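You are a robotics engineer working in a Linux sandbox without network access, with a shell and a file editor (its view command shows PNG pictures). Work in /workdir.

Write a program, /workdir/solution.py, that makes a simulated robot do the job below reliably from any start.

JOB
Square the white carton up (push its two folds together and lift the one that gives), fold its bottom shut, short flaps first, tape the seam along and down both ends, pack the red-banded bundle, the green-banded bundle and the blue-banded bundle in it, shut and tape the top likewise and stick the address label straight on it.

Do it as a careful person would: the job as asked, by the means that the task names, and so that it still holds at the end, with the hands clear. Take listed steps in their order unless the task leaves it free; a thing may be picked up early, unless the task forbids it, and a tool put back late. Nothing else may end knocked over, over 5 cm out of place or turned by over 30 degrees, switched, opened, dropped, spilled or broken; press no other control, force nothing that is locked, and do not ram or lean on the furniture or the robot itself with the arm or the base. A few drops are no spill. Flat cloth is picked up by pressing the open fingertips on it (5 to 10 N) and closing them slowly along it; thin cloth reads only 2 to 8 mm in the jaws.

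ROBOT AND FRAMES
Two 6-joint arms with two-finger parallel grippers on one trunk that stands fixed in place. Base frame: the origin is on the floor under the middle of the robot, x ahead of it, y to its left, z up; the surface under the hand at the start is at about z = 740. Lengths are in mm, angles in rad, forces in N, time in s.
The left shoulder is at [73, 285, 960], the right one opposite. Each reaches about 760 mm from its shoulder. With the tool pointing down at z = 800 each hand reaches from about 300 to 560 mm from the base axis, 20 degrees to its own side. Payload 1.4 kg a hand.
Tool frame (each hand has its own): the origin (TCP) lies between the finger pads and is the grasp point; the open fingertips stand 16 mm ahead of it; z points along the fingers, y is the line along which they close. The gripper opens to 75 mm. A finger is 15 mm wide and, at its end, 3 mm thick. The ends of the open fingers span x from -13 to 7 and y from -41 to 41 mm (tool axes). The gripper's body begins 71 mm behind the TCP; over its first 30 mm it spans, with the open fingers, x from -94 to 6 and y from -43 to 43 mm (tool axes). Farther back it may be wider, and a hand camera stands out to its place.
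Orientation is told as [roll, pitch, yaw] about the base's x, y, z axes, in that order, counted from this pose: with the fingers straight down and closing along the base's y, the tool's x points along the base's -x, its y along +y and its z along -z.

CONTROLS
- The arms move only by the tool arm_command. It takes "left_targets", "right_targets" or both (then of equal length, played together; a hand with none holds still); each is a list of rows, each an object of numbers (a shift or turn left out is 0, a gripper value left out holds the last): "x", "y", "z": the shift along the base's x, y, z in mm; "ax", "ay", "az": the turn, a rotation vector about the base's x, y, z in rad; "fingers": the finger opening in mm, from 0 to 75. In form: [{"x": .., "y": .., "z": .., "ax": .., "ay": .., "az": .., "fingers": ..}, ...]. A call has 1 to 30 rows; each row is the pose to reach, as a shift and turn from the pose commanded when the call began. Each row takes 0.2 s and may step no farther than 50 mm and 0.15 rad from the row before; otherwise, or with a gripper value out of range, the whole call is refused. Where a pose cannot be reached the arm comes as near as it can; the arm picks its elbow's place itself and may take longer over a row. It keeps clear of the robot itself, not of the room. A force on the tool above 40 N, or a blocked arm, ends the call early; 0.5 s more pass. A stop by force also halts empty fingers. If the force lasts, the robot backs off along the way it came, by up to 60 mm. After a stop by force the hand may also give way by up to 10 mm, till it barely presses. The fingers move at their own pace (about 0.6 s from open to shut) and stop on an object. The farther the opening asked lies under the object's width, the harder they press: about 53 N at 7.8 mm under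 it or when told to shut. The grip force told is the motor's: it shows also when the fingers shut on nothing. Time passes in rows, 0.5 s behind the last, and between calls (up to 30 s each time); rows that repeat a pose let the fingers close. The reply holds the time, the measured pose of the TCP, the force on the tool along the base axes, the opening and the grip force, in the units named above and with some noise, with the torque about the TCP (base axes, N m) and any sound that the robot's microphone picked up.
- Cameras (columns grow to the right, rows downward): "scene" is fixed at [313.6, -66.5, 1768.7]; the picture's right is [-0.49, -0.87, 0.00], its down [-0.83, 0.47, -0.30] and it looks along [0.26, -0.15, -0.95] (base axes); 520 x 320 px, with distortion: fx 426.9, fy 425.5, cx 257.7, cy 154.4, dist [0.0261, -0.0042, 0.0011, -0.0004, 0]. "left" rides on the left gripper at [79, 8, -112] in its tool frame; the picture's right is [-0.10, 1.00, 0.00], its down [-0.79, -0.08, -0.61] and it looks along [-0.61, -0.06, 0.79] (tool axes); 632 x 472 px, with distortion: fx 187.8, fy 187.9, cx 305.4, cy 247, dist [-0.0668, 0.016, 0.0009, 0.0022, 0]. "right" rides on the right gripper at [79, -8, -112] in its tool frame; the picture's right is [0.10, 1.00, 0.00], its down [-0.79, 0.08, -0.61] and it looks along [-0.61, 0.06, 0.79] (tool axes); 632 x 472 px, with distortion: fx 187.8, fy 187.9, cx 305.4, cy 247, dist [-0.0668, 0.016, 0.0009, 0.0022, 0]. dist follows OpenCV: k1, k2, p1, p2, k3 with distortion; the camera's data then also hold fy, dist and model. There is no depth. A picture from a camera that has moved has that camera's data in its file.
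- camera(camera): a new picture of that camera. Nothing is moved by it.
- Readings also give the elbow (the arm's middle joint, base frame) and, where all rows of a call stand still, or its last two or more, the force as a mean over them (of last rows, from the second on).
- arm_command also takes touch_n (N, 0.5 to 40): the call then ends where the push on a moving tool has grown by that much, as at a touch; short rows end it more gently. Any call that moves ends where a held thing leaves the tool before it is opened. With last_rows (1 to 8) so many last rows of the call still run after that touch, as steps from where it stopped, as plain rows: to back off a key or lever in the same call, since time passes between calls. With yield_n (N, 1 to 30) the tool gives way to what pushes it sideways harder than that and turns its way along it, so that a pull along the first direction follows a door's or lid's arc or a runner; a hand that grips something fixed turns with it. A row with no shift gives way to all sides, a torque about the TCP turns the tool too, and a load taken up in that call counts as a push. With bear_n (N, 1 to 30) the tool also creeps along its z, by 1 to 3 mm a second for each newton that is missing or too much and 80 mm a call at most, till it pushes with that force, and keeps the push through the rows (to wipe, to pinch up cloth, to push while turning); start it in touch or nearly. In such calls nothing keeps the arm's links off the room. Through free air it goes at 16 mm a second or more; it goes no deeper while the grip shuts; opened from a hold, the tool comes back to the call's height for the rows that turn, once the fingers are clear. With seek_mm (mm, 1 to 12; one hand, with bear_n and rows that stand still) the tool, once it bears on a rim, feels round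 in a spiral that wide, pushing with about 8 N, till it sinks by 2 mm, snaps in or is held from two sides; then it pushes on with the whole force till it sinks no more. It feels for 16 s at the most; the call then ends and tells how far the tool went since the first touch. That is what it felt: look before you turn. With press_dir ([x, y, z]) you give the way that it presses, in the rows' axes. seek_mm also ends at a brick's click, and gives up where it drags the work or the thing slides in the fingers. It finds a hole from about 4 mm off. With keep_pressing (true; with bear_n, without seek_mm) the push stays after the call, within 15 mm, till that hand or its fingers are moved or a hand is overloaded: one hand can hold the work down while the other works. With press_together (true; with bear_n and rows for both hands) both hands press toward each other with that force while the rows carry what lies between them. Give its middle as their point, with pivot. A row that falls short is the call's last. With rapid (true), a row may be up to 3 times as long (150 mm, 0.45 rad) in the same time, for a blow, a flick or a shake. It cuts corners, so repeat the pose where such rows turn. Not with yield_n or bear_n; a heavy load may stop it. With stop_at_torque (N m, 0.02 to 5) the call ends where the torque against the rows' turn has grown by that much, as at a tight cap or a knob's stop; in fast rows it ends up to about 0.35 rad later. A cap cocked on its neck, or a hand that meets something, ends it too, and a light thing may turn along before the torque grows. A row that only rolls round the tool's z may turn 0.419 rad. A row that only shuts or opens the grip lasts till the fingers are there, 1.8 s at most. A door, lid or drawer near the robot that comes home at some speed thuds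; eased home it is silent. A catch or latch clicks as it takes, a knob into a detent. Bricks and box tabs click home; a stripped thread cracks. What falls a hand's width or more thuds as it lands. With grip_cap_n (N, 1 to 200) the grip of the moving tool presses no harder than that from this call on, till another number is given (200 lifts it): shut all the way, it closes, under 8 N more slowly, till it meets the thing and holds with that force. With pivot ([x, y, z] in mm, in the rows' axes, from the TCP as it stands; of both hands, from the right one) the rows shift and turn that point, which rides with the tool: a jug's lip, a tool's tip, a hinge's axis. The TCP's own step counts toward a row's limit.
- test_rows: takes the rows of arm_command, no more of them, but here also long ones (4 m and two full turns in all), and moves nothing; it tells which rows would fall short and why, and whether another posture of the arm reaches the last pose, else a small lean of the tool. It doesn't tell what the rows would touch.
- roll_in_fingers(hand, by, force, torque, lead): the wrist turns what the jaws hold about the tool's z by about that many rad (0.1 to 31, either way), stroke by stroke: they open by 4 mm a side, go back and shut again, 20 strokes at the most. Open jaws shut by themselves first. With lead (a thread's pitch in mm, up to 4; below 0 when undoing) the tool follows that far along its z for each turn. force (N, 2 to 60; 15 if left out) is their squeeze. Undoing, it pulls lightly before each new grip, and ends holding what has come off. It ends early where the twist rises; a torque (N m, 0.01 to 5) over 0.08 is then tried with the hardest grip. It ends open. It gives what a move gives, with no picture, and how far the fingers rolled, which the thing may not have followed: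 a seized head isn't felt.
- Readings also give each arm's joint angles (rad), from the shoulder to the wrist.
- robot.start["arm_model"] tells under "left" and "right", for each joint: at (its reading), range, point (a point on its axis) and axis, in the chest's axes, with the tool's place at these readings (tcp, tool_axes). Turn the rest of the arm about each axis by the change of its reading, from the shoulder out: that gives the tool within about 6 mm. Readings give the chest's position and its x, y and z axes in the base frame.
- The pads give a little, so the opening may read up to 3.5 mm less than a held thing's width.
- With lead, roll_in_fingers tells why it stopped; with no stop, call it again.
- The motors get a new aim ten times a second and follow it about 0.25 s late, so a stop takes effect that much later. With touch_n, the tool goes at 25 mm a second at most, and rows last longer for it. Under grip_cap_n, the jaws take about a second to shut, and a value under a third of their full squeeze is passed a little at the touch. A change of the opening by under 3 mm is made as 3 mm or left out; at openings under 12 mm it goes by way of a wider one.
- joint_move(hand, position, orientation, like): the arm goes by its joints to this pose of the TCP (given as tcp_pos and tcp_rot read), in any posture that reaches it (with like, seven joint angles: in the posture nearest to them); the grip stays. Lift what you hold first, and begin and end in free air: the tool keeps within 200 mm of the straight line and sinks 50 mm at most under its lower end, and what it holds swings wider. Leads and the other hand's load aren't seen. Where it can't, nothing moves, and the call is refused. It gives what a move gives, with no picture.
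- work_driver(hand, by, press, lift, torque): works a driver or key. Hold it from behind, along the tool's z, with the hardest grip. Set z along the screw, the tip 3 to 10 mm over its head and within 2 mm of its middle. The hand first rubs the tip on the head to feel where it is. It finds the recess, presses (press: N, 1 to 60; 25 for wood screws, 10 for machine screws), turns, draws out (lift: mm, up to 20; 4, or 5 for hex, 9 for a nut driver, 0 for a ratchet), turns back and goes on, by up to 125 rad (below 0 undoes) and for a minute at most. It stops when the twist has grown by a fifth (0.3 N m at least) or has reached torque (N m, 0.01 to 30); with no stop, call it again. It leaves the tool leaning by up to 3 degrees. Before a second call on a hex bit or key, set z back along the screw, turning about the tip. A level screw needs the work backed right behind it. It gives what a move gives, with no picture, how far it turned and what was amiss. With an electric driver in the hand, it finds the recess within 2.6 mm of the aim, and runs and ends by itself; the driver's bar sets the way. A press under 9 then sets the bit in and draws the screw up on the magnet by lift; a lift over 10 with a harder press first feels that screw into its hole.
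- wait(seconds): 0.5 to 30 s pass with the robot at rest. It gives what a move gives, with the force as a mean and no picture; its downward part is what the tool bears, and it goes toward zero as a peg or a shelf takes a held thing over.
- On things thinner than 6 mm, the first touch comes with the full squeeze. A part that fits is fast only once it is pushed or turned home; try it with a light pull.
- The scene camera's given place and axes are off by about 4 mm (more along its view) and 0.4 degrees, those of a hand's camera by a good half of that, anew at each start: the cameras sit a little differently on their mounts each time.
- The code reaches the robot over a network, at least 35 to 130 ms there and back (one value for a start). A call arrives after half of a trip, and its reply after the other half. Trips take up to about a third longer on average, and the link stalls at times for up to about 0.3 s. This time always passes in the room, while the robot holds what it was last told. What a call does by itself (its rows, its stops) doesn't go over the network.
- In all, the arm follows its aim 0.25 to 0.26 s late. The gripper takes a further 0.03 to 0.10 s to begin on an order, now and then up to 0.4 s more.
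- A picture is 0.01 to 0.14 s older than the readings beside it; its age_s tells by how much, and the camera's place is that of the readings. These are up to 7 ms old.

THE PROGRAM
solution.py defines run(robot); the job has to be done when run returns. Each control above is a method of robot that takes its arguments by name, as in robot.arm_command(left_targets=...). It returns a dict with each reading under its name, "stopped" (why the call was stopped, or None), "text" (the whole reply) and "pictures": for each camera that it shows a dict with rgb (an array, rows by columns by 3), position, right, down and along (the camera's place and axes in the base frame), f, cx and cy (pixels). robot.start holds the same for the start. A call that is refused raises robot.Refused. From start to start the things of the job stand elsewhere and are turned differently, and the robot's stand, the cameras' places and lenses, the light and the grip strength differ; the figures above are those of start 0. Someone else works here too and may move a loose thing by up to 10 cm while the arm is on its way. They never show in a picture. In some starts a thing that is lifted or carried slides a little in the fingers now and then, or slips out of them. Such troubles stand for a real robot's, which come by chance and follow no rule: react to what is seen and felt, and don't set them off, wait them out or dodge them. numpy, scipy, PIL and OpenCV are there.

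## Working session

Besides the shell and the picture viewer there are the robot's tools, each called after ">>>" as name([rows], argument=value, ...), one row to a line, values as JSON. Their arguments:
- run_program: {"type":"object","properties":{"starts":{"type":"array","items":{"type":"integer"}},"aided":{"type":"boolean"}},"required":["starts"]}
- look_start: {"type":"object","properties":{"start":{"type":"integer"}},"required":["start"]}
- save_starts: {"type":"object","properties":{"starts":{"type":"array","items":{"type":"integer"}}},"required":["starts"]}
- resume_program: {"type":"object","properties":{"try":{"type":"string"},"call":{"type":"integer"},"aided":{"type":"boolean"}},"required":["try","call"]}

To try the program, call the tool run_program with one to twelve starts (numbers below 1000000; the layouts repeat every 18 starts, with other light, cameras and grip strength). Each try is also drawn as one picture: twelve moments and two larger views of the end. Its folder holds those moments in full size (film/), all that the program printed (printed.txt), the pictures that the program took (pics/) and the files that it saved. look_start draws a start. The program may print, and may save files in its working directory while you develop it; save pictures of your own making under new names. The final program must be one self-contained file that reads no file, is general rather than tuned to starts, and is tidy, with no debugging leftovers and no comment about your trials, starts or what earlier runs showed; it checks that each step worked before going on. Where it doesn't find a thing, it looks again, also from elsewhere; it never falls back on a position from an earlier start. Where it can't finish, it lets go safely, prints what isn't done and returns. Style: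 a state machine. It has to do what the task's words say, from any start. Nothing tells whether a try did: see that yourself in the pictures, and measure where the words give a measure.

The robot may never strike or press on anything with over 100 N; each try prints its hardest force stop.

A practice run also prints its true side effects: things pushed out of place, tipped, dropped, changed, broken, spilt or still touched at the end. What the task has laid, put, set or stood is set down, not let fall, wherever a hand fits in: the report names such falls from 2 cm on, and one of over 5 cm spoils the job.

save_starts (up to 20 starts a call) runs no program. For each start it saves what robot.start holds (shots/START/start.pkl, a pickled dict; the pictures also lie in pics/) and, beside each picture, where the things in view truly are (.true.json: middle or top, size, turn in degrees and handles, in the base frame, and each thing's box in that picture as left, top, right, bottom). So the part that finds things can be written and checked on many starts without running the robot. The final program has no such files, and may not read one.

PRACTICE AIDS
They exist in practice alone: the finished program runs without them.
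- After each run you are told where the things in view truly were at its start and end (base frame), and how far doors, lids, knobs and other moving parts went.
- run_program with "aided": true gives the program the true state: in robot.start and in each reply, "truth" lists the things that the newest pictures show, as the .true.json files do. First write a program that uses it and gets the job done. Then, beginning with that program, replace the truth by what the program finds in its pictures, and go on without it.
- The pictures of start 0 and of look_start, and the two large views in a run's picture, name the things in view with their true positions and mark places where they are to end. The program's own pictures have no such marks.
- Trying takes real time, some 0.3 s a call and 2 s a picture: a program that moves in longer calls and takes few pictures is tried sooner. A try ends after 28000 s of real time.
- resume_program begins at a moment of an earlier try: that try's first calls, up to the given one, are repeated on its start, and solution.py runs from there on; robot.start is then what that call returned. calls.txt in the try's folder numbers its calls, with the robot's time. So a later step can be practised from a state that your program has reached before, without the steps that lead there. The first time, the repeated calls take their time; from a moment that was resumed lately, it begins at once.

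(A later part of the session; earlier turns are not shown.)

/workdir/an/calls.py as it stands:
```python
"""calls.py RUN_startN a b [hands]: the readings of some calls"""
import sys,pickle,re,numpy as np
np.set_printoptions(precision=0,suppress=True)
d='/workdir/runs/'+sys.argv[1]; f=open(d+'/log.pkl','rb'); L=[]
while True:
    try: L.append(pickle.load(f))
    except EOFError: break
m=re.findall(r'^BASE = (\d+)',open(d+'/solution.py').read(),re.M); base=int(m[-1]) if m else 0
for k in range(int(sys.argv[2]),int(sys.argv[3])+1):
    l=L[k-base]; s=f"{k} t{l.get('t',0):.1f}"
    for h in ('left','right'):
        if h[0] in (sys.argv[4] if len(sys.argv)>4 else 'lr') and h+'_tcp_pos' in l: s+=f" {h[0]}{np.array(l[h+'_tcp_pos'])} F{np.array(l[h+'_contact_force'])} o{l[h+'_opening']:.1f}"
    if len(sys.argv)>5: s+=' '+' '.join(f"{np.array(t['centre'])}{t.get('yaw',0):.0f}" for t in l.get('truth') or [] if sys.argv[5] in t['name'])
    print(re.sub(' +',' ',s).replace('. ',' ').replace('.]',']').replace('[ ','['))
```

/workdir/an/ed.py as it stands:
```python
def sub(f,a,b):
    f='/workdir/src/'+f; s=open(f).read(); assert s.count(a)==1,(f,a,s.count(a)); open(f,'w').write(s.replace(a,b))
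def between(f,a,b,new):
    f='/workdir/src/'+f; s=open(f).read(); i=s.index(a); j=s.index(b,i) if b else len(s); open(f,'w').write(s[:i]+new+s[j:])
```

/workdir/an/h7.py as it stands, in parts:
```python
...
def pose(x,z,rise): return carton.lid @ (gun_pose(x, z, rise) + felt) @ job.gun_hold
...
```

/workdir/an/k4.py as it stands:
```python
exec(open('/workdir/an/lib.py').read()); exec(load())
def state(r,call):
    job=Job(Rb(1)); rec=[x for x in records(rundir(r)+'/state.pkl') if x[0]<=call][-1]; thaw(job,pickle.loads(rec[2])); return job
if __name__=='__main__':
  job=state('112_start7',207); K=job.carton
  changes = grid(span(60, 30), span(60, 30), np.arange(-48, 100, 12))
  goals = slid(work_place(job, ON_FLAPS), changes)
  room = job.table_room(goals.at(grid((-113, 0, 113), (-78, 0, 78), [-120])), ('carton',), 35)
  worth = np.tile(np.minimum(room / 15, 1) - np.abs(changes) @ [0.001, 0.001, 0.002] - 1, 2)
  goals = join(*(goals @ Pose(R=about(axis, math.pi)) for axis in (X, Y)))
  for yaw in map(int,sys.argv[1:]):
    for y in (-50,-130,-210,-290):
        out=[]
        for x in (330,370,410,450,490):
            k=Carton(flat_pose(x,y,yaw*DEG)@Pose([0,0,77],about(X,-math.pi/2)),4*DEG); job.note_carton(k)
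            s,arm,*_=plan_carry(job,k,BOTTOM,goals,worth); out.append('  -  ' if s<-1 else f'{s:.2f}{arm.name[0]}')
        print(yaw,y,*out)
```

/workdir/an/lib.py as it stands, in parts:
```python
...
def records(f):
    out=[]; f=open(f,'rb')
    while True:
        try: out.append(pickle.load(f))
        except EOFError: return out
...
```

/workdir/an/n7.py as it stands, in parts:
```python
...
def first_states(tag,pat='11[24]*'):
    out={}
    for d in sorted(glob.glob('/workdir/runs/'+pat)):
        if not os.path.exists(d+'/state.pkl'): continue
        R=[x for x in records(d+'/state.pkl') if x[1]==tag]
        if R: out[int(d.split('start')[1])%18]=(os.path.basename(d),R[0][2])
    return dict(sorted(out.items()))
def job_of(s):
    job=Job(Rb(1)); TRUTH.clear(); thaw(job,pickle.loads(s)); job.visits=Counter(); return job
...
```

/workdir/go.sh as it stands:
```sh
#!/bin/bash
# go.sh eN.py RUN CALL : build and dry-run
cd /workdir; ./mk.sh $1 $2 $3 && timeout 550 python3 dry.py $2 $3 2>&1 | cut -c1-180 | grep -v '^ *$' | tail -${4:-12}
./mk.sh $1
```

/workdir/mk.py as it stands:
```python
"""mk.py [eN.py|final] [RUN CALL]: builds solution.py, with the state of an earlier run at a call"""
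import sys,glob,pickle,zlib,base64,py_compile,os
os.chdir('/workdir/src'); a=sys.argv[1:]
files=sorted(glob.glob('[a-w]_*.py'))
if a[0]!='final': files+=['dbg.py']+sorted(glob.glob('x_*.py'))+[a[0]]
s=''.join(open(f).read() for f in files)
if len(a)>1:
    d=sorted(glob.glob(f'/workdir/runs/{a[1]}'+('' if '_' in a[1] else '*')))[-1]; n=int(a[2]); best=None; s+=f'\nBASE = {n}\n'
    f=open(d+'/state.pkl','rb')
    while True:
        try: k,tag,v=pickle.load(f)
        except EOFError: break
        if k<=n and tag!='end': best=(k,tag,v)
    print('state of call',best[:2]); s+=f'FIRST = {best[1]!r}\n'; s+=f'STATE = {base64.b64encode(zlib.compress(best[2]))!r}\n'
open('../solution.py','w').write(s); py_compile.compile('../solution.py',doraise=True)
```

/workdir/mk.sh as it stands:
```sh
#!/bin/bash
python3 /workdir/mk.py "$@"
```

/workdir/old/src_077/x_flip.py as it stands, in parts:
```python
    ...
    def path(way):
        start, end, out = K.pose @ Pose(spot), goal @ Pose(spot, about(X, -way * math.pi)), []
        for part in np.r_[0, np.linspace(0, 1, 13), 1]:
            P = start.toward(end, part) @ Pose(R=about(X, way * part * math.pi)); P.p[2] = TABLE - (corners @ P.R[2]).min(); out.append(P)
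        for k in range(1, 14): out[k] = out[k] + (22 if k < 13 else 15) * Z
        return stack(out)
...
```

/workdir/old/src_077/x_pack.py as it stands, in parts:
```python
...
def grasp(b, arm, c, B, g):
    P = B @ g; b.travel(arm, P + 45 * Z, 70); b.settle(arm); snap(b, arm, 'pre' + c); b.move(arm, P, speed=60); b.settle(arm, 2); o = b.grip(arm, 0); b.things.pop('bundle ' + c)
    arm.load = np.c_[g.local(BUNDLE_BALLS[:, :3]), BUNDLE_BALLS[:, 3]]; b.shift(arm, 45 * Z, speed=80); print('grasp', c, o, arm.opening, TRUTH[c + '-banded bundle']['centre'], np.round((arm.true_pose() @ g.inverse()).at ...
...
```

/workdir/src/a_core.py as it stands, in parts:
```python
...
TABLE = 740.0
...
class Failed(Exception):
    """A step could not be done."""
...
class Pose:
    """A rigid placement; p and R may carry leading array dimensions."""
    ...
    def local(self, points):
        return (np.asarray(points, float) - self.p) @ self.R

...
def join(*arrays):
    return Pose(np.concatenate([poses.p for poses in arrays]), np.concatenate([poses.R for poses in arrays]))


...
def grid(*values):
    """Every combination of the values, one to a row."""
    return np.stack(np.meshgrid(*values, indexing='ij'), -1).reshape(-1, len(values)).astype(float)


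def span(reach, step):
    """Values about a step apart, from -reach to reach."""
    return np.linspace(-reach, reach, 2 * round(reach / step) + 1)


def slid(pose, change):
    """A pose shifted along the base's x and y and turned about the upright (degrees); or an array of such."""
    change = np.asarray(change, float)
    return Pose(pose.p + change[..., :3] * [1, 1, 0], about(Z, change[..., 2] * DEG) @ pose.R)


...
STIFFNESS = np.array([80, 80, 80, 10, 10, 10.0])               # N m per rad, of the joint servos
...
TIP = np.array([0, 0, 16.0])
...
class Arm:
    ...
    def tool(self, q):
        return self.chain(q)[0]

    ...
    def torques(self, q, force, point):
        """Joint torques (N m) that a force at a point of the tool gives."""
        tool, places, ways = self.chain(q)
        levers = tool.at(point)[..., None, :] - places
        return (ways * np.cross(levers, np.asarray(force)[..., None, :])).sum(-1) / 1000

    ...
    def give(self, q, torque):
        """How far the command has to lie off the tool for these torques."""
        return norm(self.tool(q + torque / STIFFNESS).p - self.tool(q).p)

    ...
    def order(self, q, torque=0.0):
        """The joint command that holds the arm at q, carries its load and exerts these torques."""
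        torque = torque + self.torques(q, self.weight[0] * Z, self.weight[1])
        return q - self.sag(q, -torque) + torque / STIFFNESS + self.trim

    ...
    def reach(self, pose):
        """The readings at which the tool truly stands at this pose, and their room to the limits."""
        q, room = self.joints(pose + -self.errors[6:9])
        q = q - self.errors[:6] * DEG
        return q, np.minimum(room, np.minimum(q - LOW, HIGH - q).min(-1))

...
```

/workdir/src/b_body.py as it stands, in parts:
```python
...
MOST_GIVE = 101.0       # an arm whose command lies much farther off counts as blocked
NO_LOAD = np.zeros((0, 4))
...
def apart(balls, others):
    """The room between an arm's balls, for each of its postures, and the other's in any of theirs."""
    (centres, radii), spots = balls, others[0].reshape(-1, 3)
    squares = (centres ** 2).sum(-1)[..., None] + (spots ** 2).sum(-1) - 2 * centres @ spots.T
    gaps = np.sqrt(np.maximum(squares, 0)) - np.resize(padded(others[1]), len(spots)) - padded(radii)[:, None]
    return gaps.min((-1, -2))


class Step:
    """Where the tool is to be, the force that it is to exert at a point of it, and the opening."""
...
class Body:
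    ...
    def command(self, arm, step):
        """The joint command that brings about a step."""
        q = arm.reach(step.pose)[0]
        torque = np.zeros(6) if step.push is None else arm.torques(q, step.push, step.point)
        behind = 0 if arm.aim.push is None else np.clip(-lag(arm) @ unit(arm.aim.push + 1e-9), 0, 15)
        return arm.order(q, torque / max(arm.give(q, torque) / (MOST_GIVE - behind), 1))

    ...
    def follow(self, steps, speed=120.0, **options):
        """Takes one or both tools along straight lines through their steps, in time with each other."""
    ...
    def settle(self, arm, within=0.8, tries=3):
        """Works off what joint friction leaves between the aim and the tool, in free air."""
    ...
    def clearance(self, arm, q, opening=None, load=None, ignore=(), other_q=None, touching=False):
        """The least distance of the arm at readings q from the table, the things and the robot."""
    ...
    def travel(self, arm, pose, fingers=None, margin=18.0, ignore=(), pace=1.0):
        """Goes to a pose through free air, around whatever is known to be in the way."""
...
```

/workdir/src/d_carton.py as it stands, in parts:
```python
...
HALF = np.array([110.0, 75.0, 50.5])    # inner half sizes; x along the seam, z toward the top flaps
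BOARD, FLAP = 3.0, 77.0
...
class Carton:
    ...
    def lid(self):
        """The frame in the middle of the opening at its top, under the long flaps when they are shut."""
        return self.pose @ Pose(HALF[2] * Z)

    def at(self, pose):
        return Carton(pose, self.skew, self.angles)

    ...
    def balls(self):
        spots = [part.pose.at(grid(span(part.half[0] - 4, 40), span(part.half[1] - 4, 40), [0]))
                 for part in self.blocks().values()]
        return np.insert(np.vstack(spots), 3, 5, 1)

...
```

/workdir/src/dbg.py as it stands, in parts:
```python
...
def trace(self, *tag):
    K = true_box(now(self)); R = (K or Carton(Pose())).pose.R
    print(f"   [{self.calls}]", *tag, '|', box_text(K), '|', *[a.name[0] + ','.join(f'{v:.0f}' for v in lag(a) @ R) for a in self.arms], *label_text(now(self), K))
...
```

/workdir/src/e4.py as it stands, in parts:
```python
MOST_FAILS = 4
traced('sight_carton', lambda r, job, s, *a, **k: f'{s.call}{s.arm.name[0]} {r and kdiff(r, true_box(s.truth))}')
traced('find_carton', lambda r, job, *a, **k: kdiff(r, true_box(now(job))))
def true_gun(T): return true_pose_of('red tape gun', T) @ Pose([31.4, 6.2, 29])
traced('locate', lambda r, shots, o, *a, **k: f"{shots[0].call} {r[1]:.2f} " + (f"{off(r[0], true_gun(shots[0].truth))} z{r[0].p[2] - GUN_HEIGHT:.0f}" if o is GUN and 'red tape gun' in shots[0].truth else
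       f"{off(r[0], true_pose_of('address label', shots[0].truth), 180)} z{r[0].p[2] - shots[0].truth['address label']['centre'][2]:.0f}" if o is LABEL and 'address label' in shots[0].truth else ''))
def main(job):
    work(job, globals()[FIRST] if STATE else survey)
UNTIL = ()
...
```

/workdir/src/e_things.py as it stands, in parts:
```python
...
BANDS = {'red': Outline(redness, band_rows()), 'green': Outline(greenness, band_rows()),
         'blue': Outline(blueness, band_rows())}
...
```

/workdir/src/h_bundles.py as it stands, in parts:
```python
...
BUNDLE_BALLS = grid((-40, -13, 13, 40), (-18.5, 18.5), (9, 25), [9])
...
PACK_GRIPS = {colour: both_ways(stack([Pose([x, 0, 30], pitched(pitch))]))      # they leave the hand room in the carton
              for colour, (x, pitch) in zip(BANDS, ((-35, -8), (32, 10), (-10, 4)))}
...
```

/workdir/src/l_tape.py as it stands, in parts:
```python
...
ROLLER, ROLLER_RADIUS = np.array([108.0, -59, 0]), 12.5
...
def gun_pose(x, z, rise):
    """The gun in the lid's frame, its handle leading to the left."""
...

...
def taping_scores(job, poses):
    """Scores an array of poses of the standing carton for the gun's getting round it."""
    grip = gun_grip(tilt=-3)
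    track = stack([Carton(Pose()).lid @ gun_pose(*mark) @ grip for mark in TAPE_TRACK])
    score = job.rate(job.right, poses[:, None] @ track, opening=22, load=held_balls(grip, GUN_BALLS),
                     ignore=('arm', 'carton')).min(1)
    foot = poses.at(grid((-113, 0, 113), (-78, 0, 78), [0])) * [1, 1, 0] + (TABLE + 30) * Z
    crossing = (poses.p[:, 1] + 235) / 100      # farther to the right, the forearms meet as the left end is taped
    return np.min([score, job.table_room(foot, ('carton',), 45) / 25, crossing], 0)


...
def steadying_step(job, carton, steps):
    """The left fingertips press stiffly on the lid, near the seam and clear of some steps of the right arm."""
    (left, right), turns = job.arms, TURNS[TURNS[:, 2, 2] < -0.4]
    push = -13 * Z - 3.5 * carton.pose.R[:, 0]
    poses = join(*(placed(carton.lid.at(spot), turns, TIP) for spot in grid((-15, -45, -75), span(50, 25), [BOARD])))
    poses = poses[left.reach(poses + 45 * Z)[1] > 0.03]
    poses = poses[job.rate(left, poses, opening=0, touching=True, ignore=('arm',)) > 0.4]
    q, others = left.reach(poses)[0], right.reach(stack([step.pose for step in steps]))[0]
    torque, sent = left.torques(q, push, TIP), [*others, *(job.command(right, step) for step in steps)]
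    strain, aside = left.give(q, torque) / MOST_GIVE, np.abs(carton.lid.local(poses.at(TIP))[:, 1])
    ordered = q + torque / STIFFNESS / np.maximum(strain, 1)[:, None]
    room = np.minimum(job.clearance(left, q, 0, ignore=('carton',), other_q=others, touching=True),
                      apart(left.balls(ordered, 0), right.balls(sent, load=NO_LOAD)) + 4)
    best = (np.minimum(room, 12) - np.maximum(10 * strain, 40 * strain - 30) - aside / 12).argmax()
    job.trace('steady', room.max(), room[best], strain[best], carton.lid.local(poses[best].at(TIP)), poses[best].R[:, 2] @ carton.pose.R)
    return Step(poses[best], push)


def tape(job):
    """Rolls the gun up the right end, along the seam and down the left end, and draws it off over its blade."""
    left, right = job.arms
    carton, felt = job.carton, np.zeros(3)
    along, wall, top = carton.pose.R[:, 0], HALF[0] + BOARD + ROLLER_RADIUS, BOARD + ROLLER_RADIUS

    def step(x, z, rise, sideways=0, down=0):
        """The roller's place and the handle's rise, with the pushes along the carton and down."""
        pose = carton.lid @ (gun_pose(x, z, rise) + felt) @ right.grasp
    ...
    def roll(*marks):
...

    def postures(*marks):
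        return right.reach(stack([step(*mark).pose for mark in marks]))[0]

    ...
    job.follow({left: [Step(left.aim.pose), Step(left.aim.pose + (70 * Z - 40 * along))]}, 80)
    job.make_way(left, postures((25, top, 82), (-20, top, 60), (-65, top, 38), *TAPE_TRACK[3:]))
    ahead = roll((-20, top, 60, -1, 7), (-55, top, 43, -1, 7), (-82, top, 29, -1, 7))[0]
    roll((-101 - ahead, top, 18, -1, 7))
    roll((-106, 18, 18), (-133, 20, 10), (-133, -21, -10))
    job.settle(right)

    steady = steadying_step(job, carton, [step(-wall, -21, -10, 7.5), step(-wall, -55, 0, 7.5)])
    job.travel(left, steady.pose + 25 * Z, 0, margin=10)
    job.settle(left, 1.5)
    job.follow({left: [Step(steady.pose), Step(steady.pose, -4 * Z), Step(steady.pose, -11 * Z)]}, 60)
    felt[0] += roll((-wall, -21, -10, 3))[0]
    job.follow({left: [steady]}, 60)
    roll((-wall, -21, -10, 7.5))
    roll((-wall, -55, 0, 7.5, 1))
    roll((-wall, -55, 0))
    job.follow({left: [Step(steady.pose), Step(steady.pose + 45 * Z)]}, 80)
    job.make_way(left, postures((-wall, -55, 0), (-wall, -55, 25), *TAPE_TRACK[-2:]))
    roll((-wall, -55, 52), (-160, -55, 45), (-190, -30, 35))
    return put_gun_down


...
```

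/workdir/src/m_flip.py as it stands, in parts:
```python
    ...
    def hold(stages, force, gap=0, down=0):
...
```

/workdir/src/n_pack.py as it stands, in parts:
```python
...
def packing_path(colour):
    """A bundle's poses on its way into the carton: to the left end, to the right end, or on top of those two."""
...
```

```bash
cd /workdir && cat src/n_pack.py; python3 an/calls.py 117_start121 459 468 r | cut -c1-200; grep -h -E "at the bundle|hold \[" runs/117_start1{11,15,17,21}/printed.txt runs/114_start108/printed.txt| grep -v "no box" | grep "th 88" | sed 's/hold [^|]*|/hold |/' | cut -c1-100
```

```text
# ---------------------------------------------------------------- packing

FLOOR = Pose((2 * BOARD - HALF[2]) * Z, about(Z, math.pi))      # in the carton's frame, x to its left
PACKING = dict(zip(BANDS, ([(40, 186, 16), (42, 150, 12), (48, 100, 9), (54, 45, 8), (53, 8, 8)],
                           [(-40, 186, 16), (-42, 150, 13), (-48, 100, 12), (-55, 42, 12), (-50, 9, 12)],
                           [(0, 186, 16), (0, 150, 12), (0, 100, 8), (0, 39, 6)])))     # x, z and roll, from the top


def packing_path(colour):
    """A bundle's poses on its way into the carton: to the left end, to the right end, or on top of those two."""
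    return stack([FLOOR @ Pose([x, -8, z], about(X, -roll * DEG)) for x, z, roll in PACKING[colour]])


def pack(job):
    """Lays the next bundle in the carton."""
    arm, colour = job.right, next(colour for colour in BANDS if colour not in job.packed)
    bundles, grips = packing_path(colour), PACK_GRIPS[colour]
    if 'bundle ' + colour not in job.things:
        if is_packed(job, colour):
            return line_up
        find_bundle(job, colour)
    scores = grip_scores(job, arm, colour, job.bundles[colour], grips)
    job.trace(colour, scores)
    if scores.max() < 0.1:
        bring_on(job, [colour])
        return pack
    pick_bundle(job, arm, colour, grips[scores.argmax()], grips[0])
    carry_bundle(job, arm, job.carton.pose @ bundles[0] @ grips[0] + 6 * Z, 10)
    slide = job.see_hold(arm, BANDS[colour], grips[0], BUNDLE_BALLS, 0.3).p - grips[0].p
    sight = unit(grips[0].at(arm.mount.p) - BUNDLE * Z)     # along this line the picture tells little
    slide -= sight * (sight @ slide)
    arm.hold(grips[0] + slide, BUNDLE_BALLS, 0.8)
    if norm(slide) > 8:
        raise Failed(f'the {colour}-banded bundle has slid in the fingers')
    carton = sight_carton(job, job.shot(arm), 9, rise=4)
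    if not carton:
        raise Failed('the carton is not where it was')
    path = carton.pose @ bundles @ grips[0]
    job.move(arm, path[0])
    job.settle(arm, 2)
    for stage in range(1, len(path.p)):
        job.move(arm, path[stage], speed=60)
        job.trace(stage)
        if lag(arm)[2] > 12:
            job.follow({arm: [Step(pose) for pose in path[stage - 1::-1]]}, 80)
            raise Failed(f'the {colour}-banded bundle does not go in')
    job.grip(arm, 66)
    job.follow({arm: [Step(pose) for pose in path[-2::-1]]}, 80)
    if not is_packed(job, colour):
        raise Failed(f'the {colour}-banded bundle does not lie in the carton')
    return pack if len(job.packed) < len(BANDS) else line_up


def is_packed(job, colour):
    """Sees and notes whether a bundle lies in its place in the carton, low enough for the flaps to shut."""
    for number in range(3):
        carton = glance(job, job.right)
        place = carton.pose @ Pose(packing_path(colour).p[-1] - 7 * Z)
        shot = job.look_from(job.right, place.at(FOOT), slant=0.9, afresh=True) if number else job.shot(job.right)
        found = locate_bundle([shot], colour, place, 30, rise=10)
        job.trace('in', found and carton.pose.local(found.p))
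        if found and found.p[2] + BUNDLE[2] < carton.lid.p[2]:
            job.packed.append(colour)
            break
    return colour in job.packed
459 t0.0
460 t935.5 r[156 -3 930] F[-1 -1 1] o74.3
461 t936.8 r[155 -3 892] F[0 0 2] o74.3
462 t938.5 r[155 -3 891] F[1 2 1] o54.4
463 t939.7 r[156 -3 932] F[0 1 -2] o54.4
464 t942.0 r[138 -120 937] F[0 -0 -1] o54.4
465 t944.5 r[302 -206 901] F[-1 0 1] o54.4
466 t947.1 r[465 -227 980] F[-0 -0 0] o54.4
467 t0.0
468 t0.0
   [367] at the bundle | [ 458. -222.  792.] yaw -92  th 88 L-0 R0 F1 B1 | l2,1,-0 r-0,-0,-1
   [373] hold | [ 458. -222.  793.] yaw -92  th 88 L-0 R0 F1 B1 | l2,1,-0 r-1,-1,2
   [389] at the bundle | [ 459. -223.  793.] yaw -92  th 88 L-0 R0 F1 B1 | l2,1,-0 r1,1,2
   [395] hold | [ 459. -223.  793.] yaw -92  th 88 L-0 R0 F1 B1 | l2,1,-0 r-0,-3,-0
   [411] at the bundle | [ 459. -222.  793.] yaw -92  th 88 L-0 R0 F1 B1 | l2,1,-0 r-1,-0,2
   [417] hold | [ 461. -221.  793.] yaw -93  th 88 L-0 R0 F1 B1 | l2,1,-0 r1,1,4
   [581] hold | [ 447. -223.  792.] yaw -89  th 88 L90 R90 F90 B90 | l-4,-1,-1 r3,1,-2
   [584] hold | [ 448. -223.  792.] yaw -89  th 88 L90 R90 F90 B90 | l-4,-2,-1 r3,1,-1
   [416] at the bundle | [ 490. -160.  793.] yaw -85  th 88 L0 R0 F2 B1 | l0,2,-1 r0,1,3
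   [422] hold | [ 491. -160.  793.] yaw -85  th 88 L0 R0 F2 B1 | l1,2,-1 r0,1,2
   [438] at the bundle | [ 491. -159.  793.] yaw -85  th 88 L-0 R0 F1 B1 | l0,2,-1 r0,0,2
   [444] hold | [ 496. -156.  793.] yaw -87  th 88 L-0 R0 F1 B1 | l-0,2,-1 r2,-2,1
   [458] at the bundle | [ 495. -156.  793.] yaw -87  th 88 L-0 R0 F1 B1 | l-0,2,-1 r-1,-0,1
   [464] hold | [ 504. -150.  793.] yaw -92  th 88 L-0 R0 F1 B1 | l-0,1,-1 r-1,-0,4
   [504] at the bundle | [ 503. -141.  793.] yaw -84  th 88 L-0 R0 F0 B1 | l-0,0,-2 r0,1,1
   [510] hold | [ 504. -141.  793.] yaw -84  th 88 L-0 R0 F0 B1 | l-0,0,-2 r-1,-2,2
   [649] hold | [ 478. -145.  792.] yaw -85  th 88 L90 R90 F90 B90 | l-1,-1,1 r-2,-1,-2
   [652] hold | [ 478. -145.  792.] yaw -85  th 88 L90 R90 F90 B90 | l-1,-1,1 r1,-1,-1
   [688] hold | [ 480. -154.  792.] yaw -85  th 88 L90 R90 F90 B90 | l0,1,1 r0,0,1
   [715] hold | [ 480. -152.  792.] yaw -85  th 88 L90 R90 F90 B90 | l-3,0,1 r1,-0,-2
   [717] hold | [ 480. -152.  791.] yaw -85  th 88 L90 R90 F90 B90 | l-3,0,1 r3,1,2
   [418] at the bundle | [ 511. -144.  793.] yaw -84  th 88 L0 R0 F1 B0 | l1,1,-1 r0,-0,2
   [424] hold | [ 511. -144.  793.] yaw -85  th 88 L0 R0 F1 B0 | l1,1,-0 r-1,0,3
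   [440] at the bundle | [ 511. -144.  793.] yaw -85  th 88 L0 R0 F1 B0 | l1,1,-0 r-2,1,3
   [446] hold | [ 512. -145.  793.] yaw -84  th 88 L0 R0 F1 B0 | l0,1,-0 r1,-1,3
   [463] at the bundle | [ 511. -144.  793.] yaw -84  th 88 L0 R0 F1 B0 | l0,1,0 r-0,0,2
   [469] hold | [ 544. -132.  793.] yaw -96  th 88 L0 R0 F1 B0 | l-0,1,0 r1,-3,2
   [509] at the bundle | [ 495. -135.  793.] yaw -84  th 88 L0 R0 F1 B0 | l2,0,0 r-1,-1,1
   [515] hold | [ 495. -135.  793.] yaw -84  th 88 L0 R0 F1 B0 | l2,0,0 r-2,-0,4
   [650] hold | [ 467. -147.  792.] yaw -88  th 88 L90 R90 F90 B90 | l-1,-2,2 r-1,-1,-3
   [653] hold | [ 467. -147.  792.] yaw -88  th 88 L90 R90 F90 B90 | l-1,-2,2 r2,0,-1
   [440] at the bundle | [ 463. -224.  793.] yaw -88  th 88 L-0 R0 F0 B1 | l1,0,0 r-0,1,2
   [446] hold | [ 464. -224.  793.] yaw -88  th 88 L-0 R0 F0 B1 | l1,1,-0 r-1,-1,2
   [461] at the bundle | [ 464. -225.  793.] yaw -88  th 88 L-0 R0 F0 B1 | l0,0,-0 r0,0,2
   [467] hold | [ 476. -224.  793.] yaw -89  th 88 L-0 R0 F1 B1 | l0,0,-0 r-0,-1,5
   [486] at the bundle | [ 476. -224.  793.] yaw -89  th 88 L-0 R0 F1 B1 | l-0,-0,-0 r0,2,2
   [492] hold | [ 476. -224.  793.] yaw -89  th 88 L-0 R0 F1 B1 | l-0,-0,-0 r1,-1,3
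   [509] at the bundle | [ 476. -224.  793.] yaw -89  th 88 L-0 R0 F1 B1 | l-0,-0,-0 r0,-0,2
   [515] hold | [ 477. -224.  793.] yaw -89  th 88 L-0 R0 F1 B1 | l-0,-0,-0 r-1,0,4
   [720] hold | [ 465. -241.  792.] yaw -87  th 88 L90 R90 F90 B90 | l-3,3,3 r-1,1,-3
   [723] hold | [ 465. -241.  792.] yaw -87  th 88 L90 R90 F90 B90 | l-3,3,4 r1,-2,0
   [526] at the bundle | [ 531. -167.  793.] yaw -83  th 88 L1 R0 F1 B0 | l2,1,-1 r-0,-1,0
   [532] hold | [ 533. -167.  793.] yaw -83  th 88 L1 R0 F1 B0 | l2,1,-1 r-0,-1,2
   [551] at the bundle | [ 531. -167.  793.] yaw -83  th 88 L1 R0 F1 B0 | l0,-0,0 r0,1,3
   [557] hold | [ 533. -167.  793.] yaw -83  th 88 L1 R0 F1 B0 | l0,0,0 r-2,-1,3
   [573] at the bundle | [ 532. -167.  793.] yaw -83  th 88 L1 R0 F1 B0 | l0,0,0 r0,2,2
   [579] hold | [ 533. -167.  793.] yaw -83  th 88 L1 R0 F1 B0 | l0,0,-0 r-1,0,2
   [593] at the bundle | [ 532. -167.  793.] yaw -83  th 88 L1 R0 F1 B0 | l0,0,0 r-1,2,3
   [599] hold | [ 533. -167.  793.] yaw -83  th 88 L1 R0 F1 B0 | l0,0,-0 r-2,0,3
   [749] hold | [ 522. -156.  792.] yaw -79  th 88 L90 R90 F90 B90 | l-5,4,4 r-1,1,-6
   [752] hold | [ 522. -157.  792.] yaw -79  th 88 L90 R90 F90 B90 | l-4,4,4 r2,1,-0
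   [818] hold | [ 522. -157.  792.] yaw -79  th 88 L90 R90 F90 B90 | l-1,-0,2 r-4,5,-20
   [820] hold | [ 522. -157.  792.] yaw -79  th 88 L90 R90 F90 B90 | l-1,-0,2 r3,2,-1
```

```bash
cd /workdir && cat > an/q6.py <<'E'
exec(open('/workdir/an/n7.py').read())
for n,(r,s) in first_states('pack','11*').items():
    job=job_of(s); arm=job.right; K=job.carton.pose+3*Z; out=[]
    for c in BANDS:
        g=PACK_GRIPS[c][0]; P=K@packing_path(c)[0]@g; arm.hold(g,BUNDLE_BALLS,0.8); arm.fingers=54
        out.append(' '.join(f'{arm.reach(P+h*Z)[1]:.2f}/{job.clearance(arm,arm.reach(P+h*Z)[0],ignore=("arm",)):.0f}' for h in (6,20,35)))
    print(n,np.round(K.p),*out,sep=' | ')
E
python3 an/q6.py
```

```text
0 | [ 520. -165.  794.] | 0.43/33 0.37/44 0.31/57 | 0.34/35 0.27/45 0.20/58 | 0.38/55 0.32/63 0.25/73
1 | [ 495. -137.  793.] | 0.43/34 0.37/45 0.30/58 | 0.29/34 0.22/45 0.15/58 | 0.35/54 0.29/63 0.22/73
3 | [ 442. -226.  794.] | 0.56/34 0.50/45 0.44/58 | 0.45/34 0.40/45 0.34/58 | 0.50/53 0.44/62 0.38/73
7 | [ 490. -154.  794.] | 0.48/33 0.43/44 0.36/57 | 0.35/35 0.30/46 0.23/59 | 0.41/54 0.35/62 0.29/72
9 | [ 506. -145.  794.] | 0.45/33 0.39/44 0.33/57 | 0.31/34 0.25/45 0.18/58 | 0.37/54 0.31/63 0.24/74
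11 | [ 501. -126.  794.] | 0.44/33 0.38/44 0.31/57 | 0.30/36 0.24/47 0.17/59 | 0.36/53 0.30/62 0.23/74
13 | [ 448. -225.  794.] | 0.55/35 0.49/46 0.43/59 | 0.47/33 0.42/44 0.36/57 | 0.51/53 0.45/62 0.39/74
15 | [ 443. -222.  793.] | 0.57/35 0.51/45 0.45/58 | 0.46/33 0.40/44 0.34/57 | 0.50/53 0.45/62 0.39/73
17 | [ 497. -162.  794.] | 0.47/34 0.41/45 0.35/58 | 0.36/35 0.30/46 0.24/58 | 0.41/54 0.35/63 0.29/72
```

```bash
cd /workdir && python3 - <<'E'
import sys; sys.path.insert(0,'/workdir/an')
from ed import *
sub('n_pack.py',"grips[0] + 6 * Z, 10)","grips[0] + 28 * Z, 28)")
sub('l_tape.py',"""    foot = poses.at(grid((-113, 0, 113), (-78, 0, 78), [0])) * [1, 1, 0] + (TABLE + 30) * Z
""","""    foot = slid(Pose(TABLE * Z), np.c_[poses.p[:, :2], np.zeros(len(poses.p))]).at
""") if 0 else None
sub('l_tape.py',"""    foot = poses.at(grid((-113, 0, 113), (-78, 0, 78), [0])) * [1, 1, 0] + (TABLE + 30) * Z
""","""    rim = grid(span(113, 56), span(78, 78), (25, 75))
    foot = poses.at(rim) * [1, 1, 0] + (TABLE + rim[:, 2:]) * Z
""")
between('l_tape.py',"    torque, sent = left.torques","def tape(","""    sent = right.balls([*others, job.command(right, right.aim), *(job.command(right, step) for step in steps)],
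                       load=NO_LOAD, as_read=True)
    room = job.clearance(left, q, 0, ignore=('carton',), other_q=others, touching=True)
    for force in (push * Z, push):
        torque = left.torques(q, force, TIP)
        strain = np.maximum(left.give(q, torque) / MOST_GIVE, 0.5)
        ordered = left.order(q[0]) - q[0] + q + torque / STIFFNESS / np.maximum(strain, 1)[:, None]
        room = np.minimum(room, apart(left.balls(ordered, 0, as_read=True), sent) - 6)
    aside = np.abs(carton.lid.local(poses.at(TIP))[:, 1])
    best = (np.minimum(room, 12) - np.maximum(10 * strain, 40 * strain - 30) - aside / 12).argmax()
    job.trace('steady', np.round([room.max(), room[best], strain[best]], 1), carton.lid.local(poses[best].at(TIP)))
    return Step(poses[best], push / max(strain[best], 1))


""")
sub('l_tape.py',"ordered = left.order(q[0]) - q[0] + q + torque","ordered = q + torque")
sub('l_tape.py',"strain = np.maximum(left.give(q, torque) / MOST_GIVE, 0.5)","strain = left.give(q, torque) / MOST_GIVE")
sub('l_tape.py','''    def postures(*marks):''','''    def roll_steadied(push, mark):
        """Rolls on while the left hand pushes, as hard as the arms leave each other room for."""
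        for part in (1, 0.85, 0.7, 0.5):
            with suppress(Stopped):
                job.follow({left: [Step(steady.pose, part * push)]}, 60)
                return roll(mark)
        raise Failed("the arms are in each other's way")

    def postures(*marks):''')
between('l_tape.py',"    job.travel(left, steady.pose + 25","    job.follow({left: [Step(steady.pose), Step(steady.pose + 45","""    job.travel(left, steady.pose + 25 * Z, 0, margin=10)
    job.settle(left, 1.5)
    job.follow({left: [Step(steady.pose), Step(steady.pose, -4 * Z)]}, 60)
    felt[0] += roll_steadied(0.85 * steady.push * Z, (-wall, -21, -10, 3))[0]
    roll_steadied(steady.push, (-wall, -21, -10, 7.5))
    roll_steadied(steady.push, (-wall, -55, 0, 7.5, 1))
    roll((-wall, -55, 0))
""")
E
cat > an/q7.py <<'E'
exec(open('/workdir/an/n7.py').read())
for d in sorted(glob.glob('/workdir/runs/11[47]*')):
  if not os.path.exists(d+'/state.pkl'): continue
  for call,tag,s in records(d+'/state.pkl'):
    if tag!='tape': continue
    job=job_of(s); left,right=job.arms; carton=job.carton
    along, wall = carton.pose.R[:, 0], HALF[0] + BOARD + ROLLER_RADIUS
    def step(x, z, rise, sideways=0, down=0):
        return Step(carton.lid @ gun_pose(x, z, rise) @ right.grasp, sideways * along - down * Z, point=right.grasp.local(ROLLER))
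    here=step(-133,-21,-10); right.aim=here; right.q=right.reach(here.pose)[0]; right.sent=right.tool(job.command(right,here)); left.aim=Step(left.aim.pose)
    job.trace=lambda *a: print(os.path.basename(d),np.round(carton.pose.p),*a)
    steadying_step(job,carton,[step(-wall, -21, -10, 7.5), step(-wall, -55, 0, 7.5)])
E
python3 an/q7.py 2>&1 | cut -c1-200
```

```text
114_start108 [ 485. -171.  867.] steady [17.7 12.   1.3] [-15. -50.   3.]
114_start108 [ 509. -156.  791.] steady [35.6 11.6  1.1] [-45. -50.   3.]
114_start110 [ 418. -167.  867.] steady [22.7 14.1  1. ] [-75.   0.   3.]
114_start123 [ 364. -224.  867.] steady [3.1 3.1 1.2] [-75.  50.   3.]
114_start123 [ 462. -231.  790.] steady [9.1 6.4 1.3] [-45. -25.   3.]
114_start123 [ 461. -229.  790.] steady [7.7 5.9 1.3] [-45. -25.   3.]
114_start125 [ 470. -180.  867.] steady [11.6  8.2  1.2] [-45. -25.   3.]
117_start111 [ 386. -230.  867.] steady [-2.8 -3.5  1.2] [-45.  -0.   3.]
117_start111 [ 432. -227.  791.] steady [14.5 11.4  1.3] [-45.   0.   3.]
117_start115 [ 461. -135.  867.] steady [29.6 16.4  1. ] [-75.   0.   3.]
117_start115 [ 479. -140.  791.] steady [41.2 12.7  1. ] [-75.   0.   3.]
117_start117 [ 470. -137.  867.] steady [27.4 12.4  1. ] [-75.  -0.   3.]
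117_start117 [ 461. -152.  791.] steady [38.4 14.3  1. ] [-75.  -0.   3.]
117_start118 [ 407. -177.  867.] steady [20.4  9.8  1. ] [-75.  -0.   3.]
117_start121 [ 384. -229.  867.] steady [-0.8 -0.8  1.2] [-45.   0.   3.]
117_start121 [ 450. -243.  791.] steady [7.1 7.1 1.4] [-45.  25.   3.]
```

```bash
cd /workdir && python3 - <<'E'
import sys; sys.path.insert(0,'/workdir/an')
from ed import *
sub('l_tape.py',"as_read=True), sent) - 6)","as_read=True), sent))")
sub('l_tape.py',"aside / 12)","aside / 9)")
E
python3 an/q7.py 2>&1 | cut -c1-200; ./go.sh e4.py 114_start123 69 40
```

```text
114_start108 [ 485. -171.  867.] steady [23.7 11.8  1.2] [-45. -25.   3.]
114_start108 [ 509. -156.  791.] steady [35.6 12.9  1.1] [-75.  -0.   3.]
114_start110 [ 418. -167.  867.] steady [28.7 11.8  0.9] [-75.   0.   3.]
114_start123 [ 364. -224.  867.] steady [4.2 1.6 1.2] [-45.   0.   3.]
114_start123 [ 462. -231.  790.] steady [13.6 11.   1.3] [-45. -25.   3.]
114_start123 [ 461. -229.  790.] steady [11.8 10.7  1.3] [-45. -25.   3.]
114_start125 [ 470. -180.  867.] steady [14.3 11.2  1.2] [-45. -25.   3.]
117_start111 [ 386. -230.  867.] steady [2.5 2.5 1.2] [-45.  -0.   3.]
117_start111 [ 432. -227.  791.] steady [20.5 13.5  1.2] [-75.   0.   3.]
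117_start115 [ 461. -135.  867.] steady [34.9 17.3  0.9] [-75.   0.   3.]
117_start115 [ 479. -140.  791.] steady [45.1 17.5  1. ] [-75.   0.   3.]
117_start117 [ 470. -137.  867.] steady [33.4 18.4  1. ] [-75.  -0.   3.]
117_start117 [ 461. -152.  791.] steady [40.4 11.6  0.9] [-75.  -0.   3.]
117_start118 [ 407. -177.  867.] steady [22.1 13.1  1. ] [-75.  -0.   3.]
117_start121 [ 384. -229.  867.] steady [5.2 5.2 1.2] [-45.   0.   3.]
117_start121 [ 450. -243.  791.] steady [9.5 9.5 1.3] [-45. -25.   3.]
state of call (69, 'shelve')
   [549] -126.0 -55.0 0.0 | [ 293. -336.  747.] yaw -135 [ 0. -1. -0.] th 2 L0 R0 F0 B0 | l0,0,0 r0,0,0
   [553] -190 -30 35 | [ 293. -336.  747.] yaw -135 [ 0. -1. -0.] th 2 L0 R0 F0 B0 | l0,0,0 r0,0,0
[553] -> put_gun_down t=131 real=58
   [557] hold [-80.21 -24.    -3.99] [0. 0. 0.] | [ 293. -336.  747.] yaw -135 [ 0. -1. -0.] th 2 L0 R0 F0 B0 | l0,0,0 r0,0,0
[562] -> check_tape t=131 real=60
[562] -> return_gun t=131 real=60
   locate 564 1.00 (-8 -1 1.7) z0
[564] -> reach_label t=131 real=60
   sight_carton 568r (157 112 47 y47.0 s-83 90 90 90 90)
   sight_carton 570r (157 112 47 y47.0 s-83 90 90 90 90)
   find_carton (157 112 47 y47.0 s-83 90 90 90 90)
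   [570] slide 0.24 68 (array([  0., -50.,   0.]), np.float64(1.0)) 0.7891666666666668 | [ 293. -336.  747.] yaw -135 [ 0. -1. -0.] th 2 L0 R0 F0 B0 | l0,0,0 r0,0,0
   [574] 0 0 | [ 293. -336.  747.] yaw -135 [ 0. -1. -0.] th 2 L0 R0 F0 B0 | l0,0,0 r0,0,0
   [575] 0 3 | [ 293. -336.  747.] yaw -135 [ 0. -1. -0.] th 2 L0 R0 F0 B0 | l0,0,0 r0,0,0
   [576] 0 8.0 | [ 293. -336.  747.] yaw -135 [ 0. -1. -0.] th 2 L0 R0 F0 B0 | l0,0,0 r0,0,0
   [577] 2 8.0 | [ 293. -336.  747.] yaw -135 [ 0. -1. -0.] th 2 L0 R0 F0 B0 | l0,0,0 r0,0,0
   [578] 3 8.0 | [ 293. -336.  747.] yaw -135 [ 0. -1. -0.] th 2 L0 R0 F0 B0 | l0,0,0 r0,0,0
   [579] 3 0 | [ 293. -336.  747.] yaw -135 [ 0. -1. -0.] th 2 L0 R0 F0 B0 | l0,0,0 r0,0,0
   [580] 3 0 | [ 293. -336.  747.] yaw -135 [ 0. -1. -0.] th 2 L0 R0 F0 B0 | l0,0,0 r0,0,0
[580] -> reach_label t=131 real=68
   sight_carton 585r (157 62 47 y47.0 s-83 90 90 90 90)
   sight_carton 587r (157 62 47 y47.0 s-83 90 90 90 90)
   find_carton (157 62 47 y47.0 s-83 90 90 90 90)
[587] -> take_label t=131 real=69
   [587] 0.7891666666666668 left [ -3. -59.   0.] [0. 0. 1.] 15 | [ 293. -336.  747.] yaw -135 [ 0. -1. -0.] th 2 L0 R0 F0 B0 | l0,0,0 r0,0,0
   locate 590 1.00 (-16 -3 -0.6) z-0
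[594] -> stick_label t=131 real=69
   sight_carton 597r (157 62 47 y47.0 s-83 90 90 90 90)
   [597] aim True [0. 0. 0.] [0. 0. 0.] | [ 293. -336.  747.] yaw -135 [ 0. -1. -0.] th 2 L0 R0 F0 B0 | l0,0,0 r0,0,0
   [598] laid 0.6791600265403439 [ 0.03  0.1  -1.  ] | [ 293. -336.  747.] yaw -135 [ 0. -1. -0.] th 2 L0 R0 F0 B0 | l0,0,0 r0,0,0
   [602] released | [ 293. -336.  747.] yaw -135 [ 0. -1. -0.] th 2 L0 R0 F0 B0 | l0,0,0 r0,0,0
[603] -> press_label t=131 real=70
   sight_carton 606r (157 62 47 y47.0 s-83 90 90 90 90)
   locate 606 1.00 (-207 -130 -43.0) z32
   [606] label 1.0 [  0. -31.   3.] -90.0 | [ 293. -336.  747.] yaw -135 [ 0. -1. -0.] th 2 L0 R0 F0 B0 | l0,0,0 r0,0,0
   sight_carton 618r (157 62 47 y47.0 s-83 90 90 90 90)
   locate 618 1.00 (-207 -130 -43.0) z32
   [618] label 1.0 [  0. -31.   3.] -90.0 | [ 293. -336.  747.] yaw -135 [ 0. -1. -0.] th 2 L0 R0 F0 B0 | l0,0,0 r0,0,0
The carton is packed, taped and labelled.
end 621
```

```bash
cd /workdir && ./mk.sh e4.py && grep -n "^STATE\|STATE =" solution.py | cut -c1-100
```

```text
(no output)
```

>>> run_program(starts=[128,130,131,132,134,135,136,138,139,140,141,142], aided=true)

```text
start 128: the program ran to its end; ended at 1275 s after 631 calls; force stops 0; side effects: bundle red is still touched; bundle green is still touched; bundle blue is still touched; picture: runs/118_start128/film.png
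truly, at the start (base frame, mm): red-banded bundle middle [573.0, 25.0, 757.0], turned 38.0 degrees; white carton inside top [370.0, -274.0, 818.0], turned -159.0 degrees; green-banded bundle middle [546.0, -172.0, 757.0], turned -129.0 degrees; blue-banded bundle middle [599.0, -282.0, 757.0], turned 128.0 degrees; address label middle [667.0, -33.0, 815.0], turned -127.0 degrees; white carton left wall middle [418.0, -303.0, 748.0], turned to 2.0 degrees (shut 90.0, open 0.0); white carton front top flap middle [417.0, -399.0, 742.0], turned to 0.0 degrees (shut 90.0, open 0.0); white carton left top flap middle [448.0, -383.0, 748.0], turned to 0.0 degrees (shut 90.0, open 0.0); white carton back wall middle [245.0, -368.0, 751.0], turned to 178.0 degrees (shut 90.0, open 0.0); white carton back top flap middle [277.0, -451.0, 751.0], turned to 0.0 degrees (shut 90.0, open 0.0); white carton front bottom flap middle [354.0, -232.0, 742.0], turned to 0.0 degrees (shut 90.0, open 0.0); white carton left bottom flap middle [388.0, -224.0, 748.0], turned to 0.0 degrees (shut 90.0, open 0.0); white carton back bottom flap middle [214.0, -285.0, 751.0], turned to 0.0 degrees (shut 90.0, open 0.0); white carton right bottom flap middle [182.0, -301.0, 744.0], turned to -0.0 degrees (shut 90.0, open 0.0); red tape gun middle [200.0, -585.0, 769.0], turned -48.0 degrees; carton leaflet middle [679.0, -506.0, 873.0], turned -136.0 degrees
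truly, at the end (base frame, mm): white carton middle [533.0, -156.0, 866.0], turned 82.0 degrees; red-banded bundle middle [130.0, -9.0, 873.0], turned -14.0 degrees; white carton inside top [457.0, -144.0, 911.0], turned 82.0 degrees; green-banded bundle middle [101.0, 83.0, 873.0], turned 165.0 degrees; blue-banded bundle middle [128.0, -104.0, 873.0], turned -15.0 degrees; address label middle [667.0, -33.0, 815.0], turned -127.0 degrees; white carton left bottom flap middle [446.0, -217.0, 915.0], turned to 87.2 degrees (shut 90.0, open 0.0); white carton left wall middle [441.0, -255.0, 866.0], turned to 89.8 degrees (shut 90.0, open 0.0); white carton front bottom flap middle [503.0, -151.0, 941.0], turned to 51.9 degrees (shut 90.0, open 0.0); white carton back bottom flap middle [411.0, -137.0, 940.0], turned to 52.4 degrees (shut 90.0, open 0.0); white carton left top flap middle [441.0, -255.0, 781.0], turned to -1.0 degrees (shut 90.0, open 0.0); white carton back wall middle [381.0, -133.0, 866.0], turned to 90.2 degrees (shut 90.0, open 0.0); white carton right bottom flap middle [468.0, -71.0, 915.0], turned to 87.2 degrees (shut 90.0, open 0.0); white carton back top flap middle [385.0, -133.0, 778.0], turned to 6.0 degrees (shut 90.0, open 0.0); white carton right wall middle [474.0, -33.0, 866.0], turned to 89.8 degrees (shut 90.0, open 0.0); carton leaflet middle [679.0, -506.0, 873.0], turned -136.0 degrees
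truly, parts that move: white carton left wall turns from 90 (shut) to 0 (open) degrees: 2 at the start, 2 to 135 on the way, 89.8 at the end; white carton front top flap turns from 90 (shut) to 0 (open) degrees: 0 at the start, -0.5 to 9.5 on the way, 0.9 at the end; white carton left top flap turns from 90 (shut) to 0 (open) degrees: 0 at the start, -3.3 to 0 on the way, -1 at the end; white carton back wall turns from 90 (shut) to 0 (open) degrees: 178 at the start, 45 to 178 on the way, 90.2 at the end; white carton back top flap turns from 90 (shut) to 0 (open) degrees: 0 at the start, -6.3 to 17.2 on the way, 6 at the end; white carton front bottom flap turns from 90 (shut) to 0 (open) degrees: 0 at the start, -2.4 to 90.3 on the way, 51.9 at the end; white carton left bottom flap turns from 90 (shut) to 0 (open) degrees: 0 at the start, -5.8 to 103.1 on the way, 87.2 at the end; white carton back bottom flap turns from 90 (shut) to 0 (open) degrees: 0 at the start, -2.8 to 90.3 on the way, 52.4 at the end

start 130: the program ran to its end; ended at 1464 s after 732 calls; force stops 0; side effects: none; picture: runs/118_start130/film.png
truly, at the start (base frame, mm): red-banded bundle middle [577.0, -37.0, 757.0], turned -176.0 degrees; white carton inside top [356.0, -330.0, 818.0], turned -137.0 degrees; green-banded bundle middle [432.0, -158.0, 757.0], turned -129.0 degrees; blue-banded bundle middle [559.0, -253.0, 757.0], turned -47.0 degrees; address label middle [689.0, -204.0, 815.0], turned -125.0 degrees; white carton front bottom flap middle [326.0, -298.0, 742.0], turned to 0.0 degrees (shut 90.0, open 0.0); white carton left bottom flap middle [354.0, -276.0, 748.0], turned to 0.0 degrees (shut 90.0, open 0.0); white carton back bottom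 flap middle [217.0, -401.0, 751.0], turned to 0.0 degrees (shut 90.0, open 0.0); white carton left wall middle [412.0, -338.0, 748.0], turned to 2.0 degrees (shut 90.0, open 0.0); white carton back wall middle [278.0, -465.0, 751.0], turned to 178.0 degrees (shut 90.0, open 0.0); white carton right bottom flap middle [194.0, -428.0, 744.0], turned to -0.0 degrees (shut 90.0, open 0.0); white carton right wall middle [252.0, -489.0, 744.0], turned to 2.0 degrees (shut 90.0, open 0.0); white carton left top flap middle [471.0, -400.0, 748.0], turned to 0.0 degrees (shut 90.0, open 0.0); white carton front top flap middle [448.0, -427.0, 742.0], turned to 0.0 degrees (shut 90.0, open 0.0); white carton back top flap middle [339.0, -530.0, 751.0], turned to 0.0 degrees (shut 90.0, open 0.0); white carton right top flap middle [310.0, -551.0, 744.0], turned to -0.0 degrees (shut 90.0, open 0.0)
truly, at the end (base frame, mm): white carton middle [460.0, -227.0, 792.0], turned 108.0 degrees; green-banded bundle middle [561.0, -249.0, 764.0], turned -72.0 degrees; blue-banded bundle middle [543.0, -198.0, 798.0], turned -71.0 degrees; address label middle [689.0, -204.0, 815.0], turned -125.0 degrees; white carton front top flap middle [489.0, -217.0, 866.0], turned to 52.7 degrees (shut 90.0, open 0.0); white carton back top flap middle [599.0, -177.0, 881.0], turned to 10.6 degrees (shut 90.0, open 0.0); white carton right top flap middle [512.0, -130.0, 841.0], turned to 86.7 degrees (shut 90.0, open 0.0); white carton left top flap middle [554.0, -271.0, 840.0], turned to 88.7 degrees (shut 90.0, open 0.0); white carton right wall middle [499.0, -94.0, 792.0], turned to 87.7 degrees (shut 90.0, open 0.0); white carton left wall middle [567.0, -307.0, 792.0], turned to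 87.7 degrees (shut 90.0, open 0.0); white carton back wall middle [605.0, -175.0, 792.0], turned to 92.3 degrees (shut 90.0, open 0.0); white carton left bottom flap middle [554.0, -271.0, 745.0], turned to 89.7 degrees (shut 90.0, open 0.0); white carton back bottom flap middle [569.0, -186.0, 742.0], turned to 90.0 degrees (shut 90.0, open 0.0); label feeder middle [710.0, -218.0, 777.0], turned -125.0 degrees; carton leaflet middle [524.0, -601.0, 873.0], turned -133.0 degrees
truly, parts that move: white carton front bottom flap turns from 90 (shut) to 0 (open) degrees: 0 at the start, -2 to 90 on the way, 90 at the end; white carton left bottom flap turns from 90 (shut) to 0 (open) degrees: 0 at the start, -5.4 to 99.5 on the way, 89.7 at the end; white carton back bottom flap turns from 90 (shut) to 0 (open) degrees: 0 at the start, -2.7 to 90.3 on the way, 90 at the end; white carton left wall turns from 90 (shut) to 0 (open) degrees: 2 at the start, 2 to 135 on the way, 87.7 at the end; white carton back wall turns from 90 (shut) to 0 (open) degrees: 178 at the start, 45 to 178 on the way, 92.3 at the end; white carton right bottom flap turns from 90 (shut) to 0 (open) degrees: -0 at the start, -0 to 101.3 on the way, 89.7 at the end; white carton right wall turns from 90 (shut) to 0 (open) degrees: 2 at the start, 2 to 135 on the way, 87.7 at the end; white carton left top flap turns from 90 (shut) to 0 (open) degrees: 0 at the start, 0 to 98.5 on the way, 88.7 at the end

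start 131: the program ran to its end; ended at 1105 s after 540 calls; force stops 0; side effects: bundle red is still touched; bundle green is still touched; bundle blue is still touched; picture: runs/118_start131/film.png
truly, at the start (base frame, mm): red-banded bundle middle [563.0, 204.0, 757.0], turned -50.0 degrees; white carton inside top [319.0, -46.0, 818.0], turned -144.0 degrees; green-banded bundle middle [488.0, 94.0, 757.0], turned 78.0 degrees; blue-banded bundle middle [564.0, -19.0, 757.0], turned 108.0 degrees; address label middle [679.0, 99.0, 815.0], turned -129.0 degrees; white carton back top flap middle [275.0, -242.0, 751.0], turned to 0.0 degrees (shut 90.0, open 0.0); white carton back wall middle [223.0, -170.0, 751.0], turned to 178.0 degrees (shut 90.0, open 0.0); white carton front top flap middle [397.0, -154.0, 742.0], turned to 0.0 degrees (shut 90.0, open 0.0); white carton left top flap middle [423.0, -131.0, 748.0], turned to 0.0 degrees (shut 90.0, open 0.0); red tape gun middle [110.0, -450.0, 769.0], turned -22.0 degrees; carton leaflet middle [606.0, -317.0, 873.0], turned -119.0 degrees; white carton back bottom flap middle [171.0, -98.0, 751.0], turned to 0.0 degrees (shut 90.0, open 0.0); white carton right bottom flap middle [145.0, -122.0, 744.0], turned to -0.0 degrees (shut 90.0, open 0.0); white carton left wall middle [373.0, -62.0, 748.0], turned to 2.0 degrees (shut 90.0, open 0.0); white carton front bottom flap middle [293.0, -10.0, 742.0], turned to 0.0 degrees (shut 90.0, open 0.0); white carton left bottom flap middle [323.0, 7.0, 748.0], turned to 0.0 degrees (shut 90.0, open 0.0)
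truly, at the end (base frame, mm): white carton middle [455.0, -143.0, 866.0], turned 79.0 degrees; red-banded bundle middle [106.0, 86.0, 873.0], turned -15.0 degrees; green-banded bundle middle [108.0, -9.0, 873.0], turned -14.0 degrees; blue-banded bundle middle [107.0, -107.0, 873.0], turned 165.0 degrees; address label middle [679.0, 99.0, 815.0], turned -129.0 degrees; red tape gun middle [110.0, -450.0, 769.0], turned -22.0 degrees; letter u block middle [-53.0, -491.0, 752.0], turned -127.0 degrees; letter r block middle [-94.0, -532.0, 752.0], turned -140.0 degrees; letter f block middle [-147.0, -479.0, 752.0], turned -129.0 degrees; letter c block middle [-135.0, -573.0, 752.0], turned -139.0 degrees; white carton left wall middle [357.0, -238.0, 866.0], turned to 89.9 degrees (shut 90.0, open 0.0); white carton left top flap middle [357.0, -237.0, 781.0], turned to 1.2 degrees (shut 90.0, open 0.0); letter n block middle [-188.0, -520.0, 752.0], turned -144.0 degrees; stamp holder middle [-99.0, -728.0, 795.0], turned -135.0 degrees; letter g block middle [-176.0, -614.0, 752.0], turned 39.0 degrees; white carton left bottom flap middle [365.0, -200.0, 915.0], turned to 87.1 degrees (shut 90.0, open 0.0)
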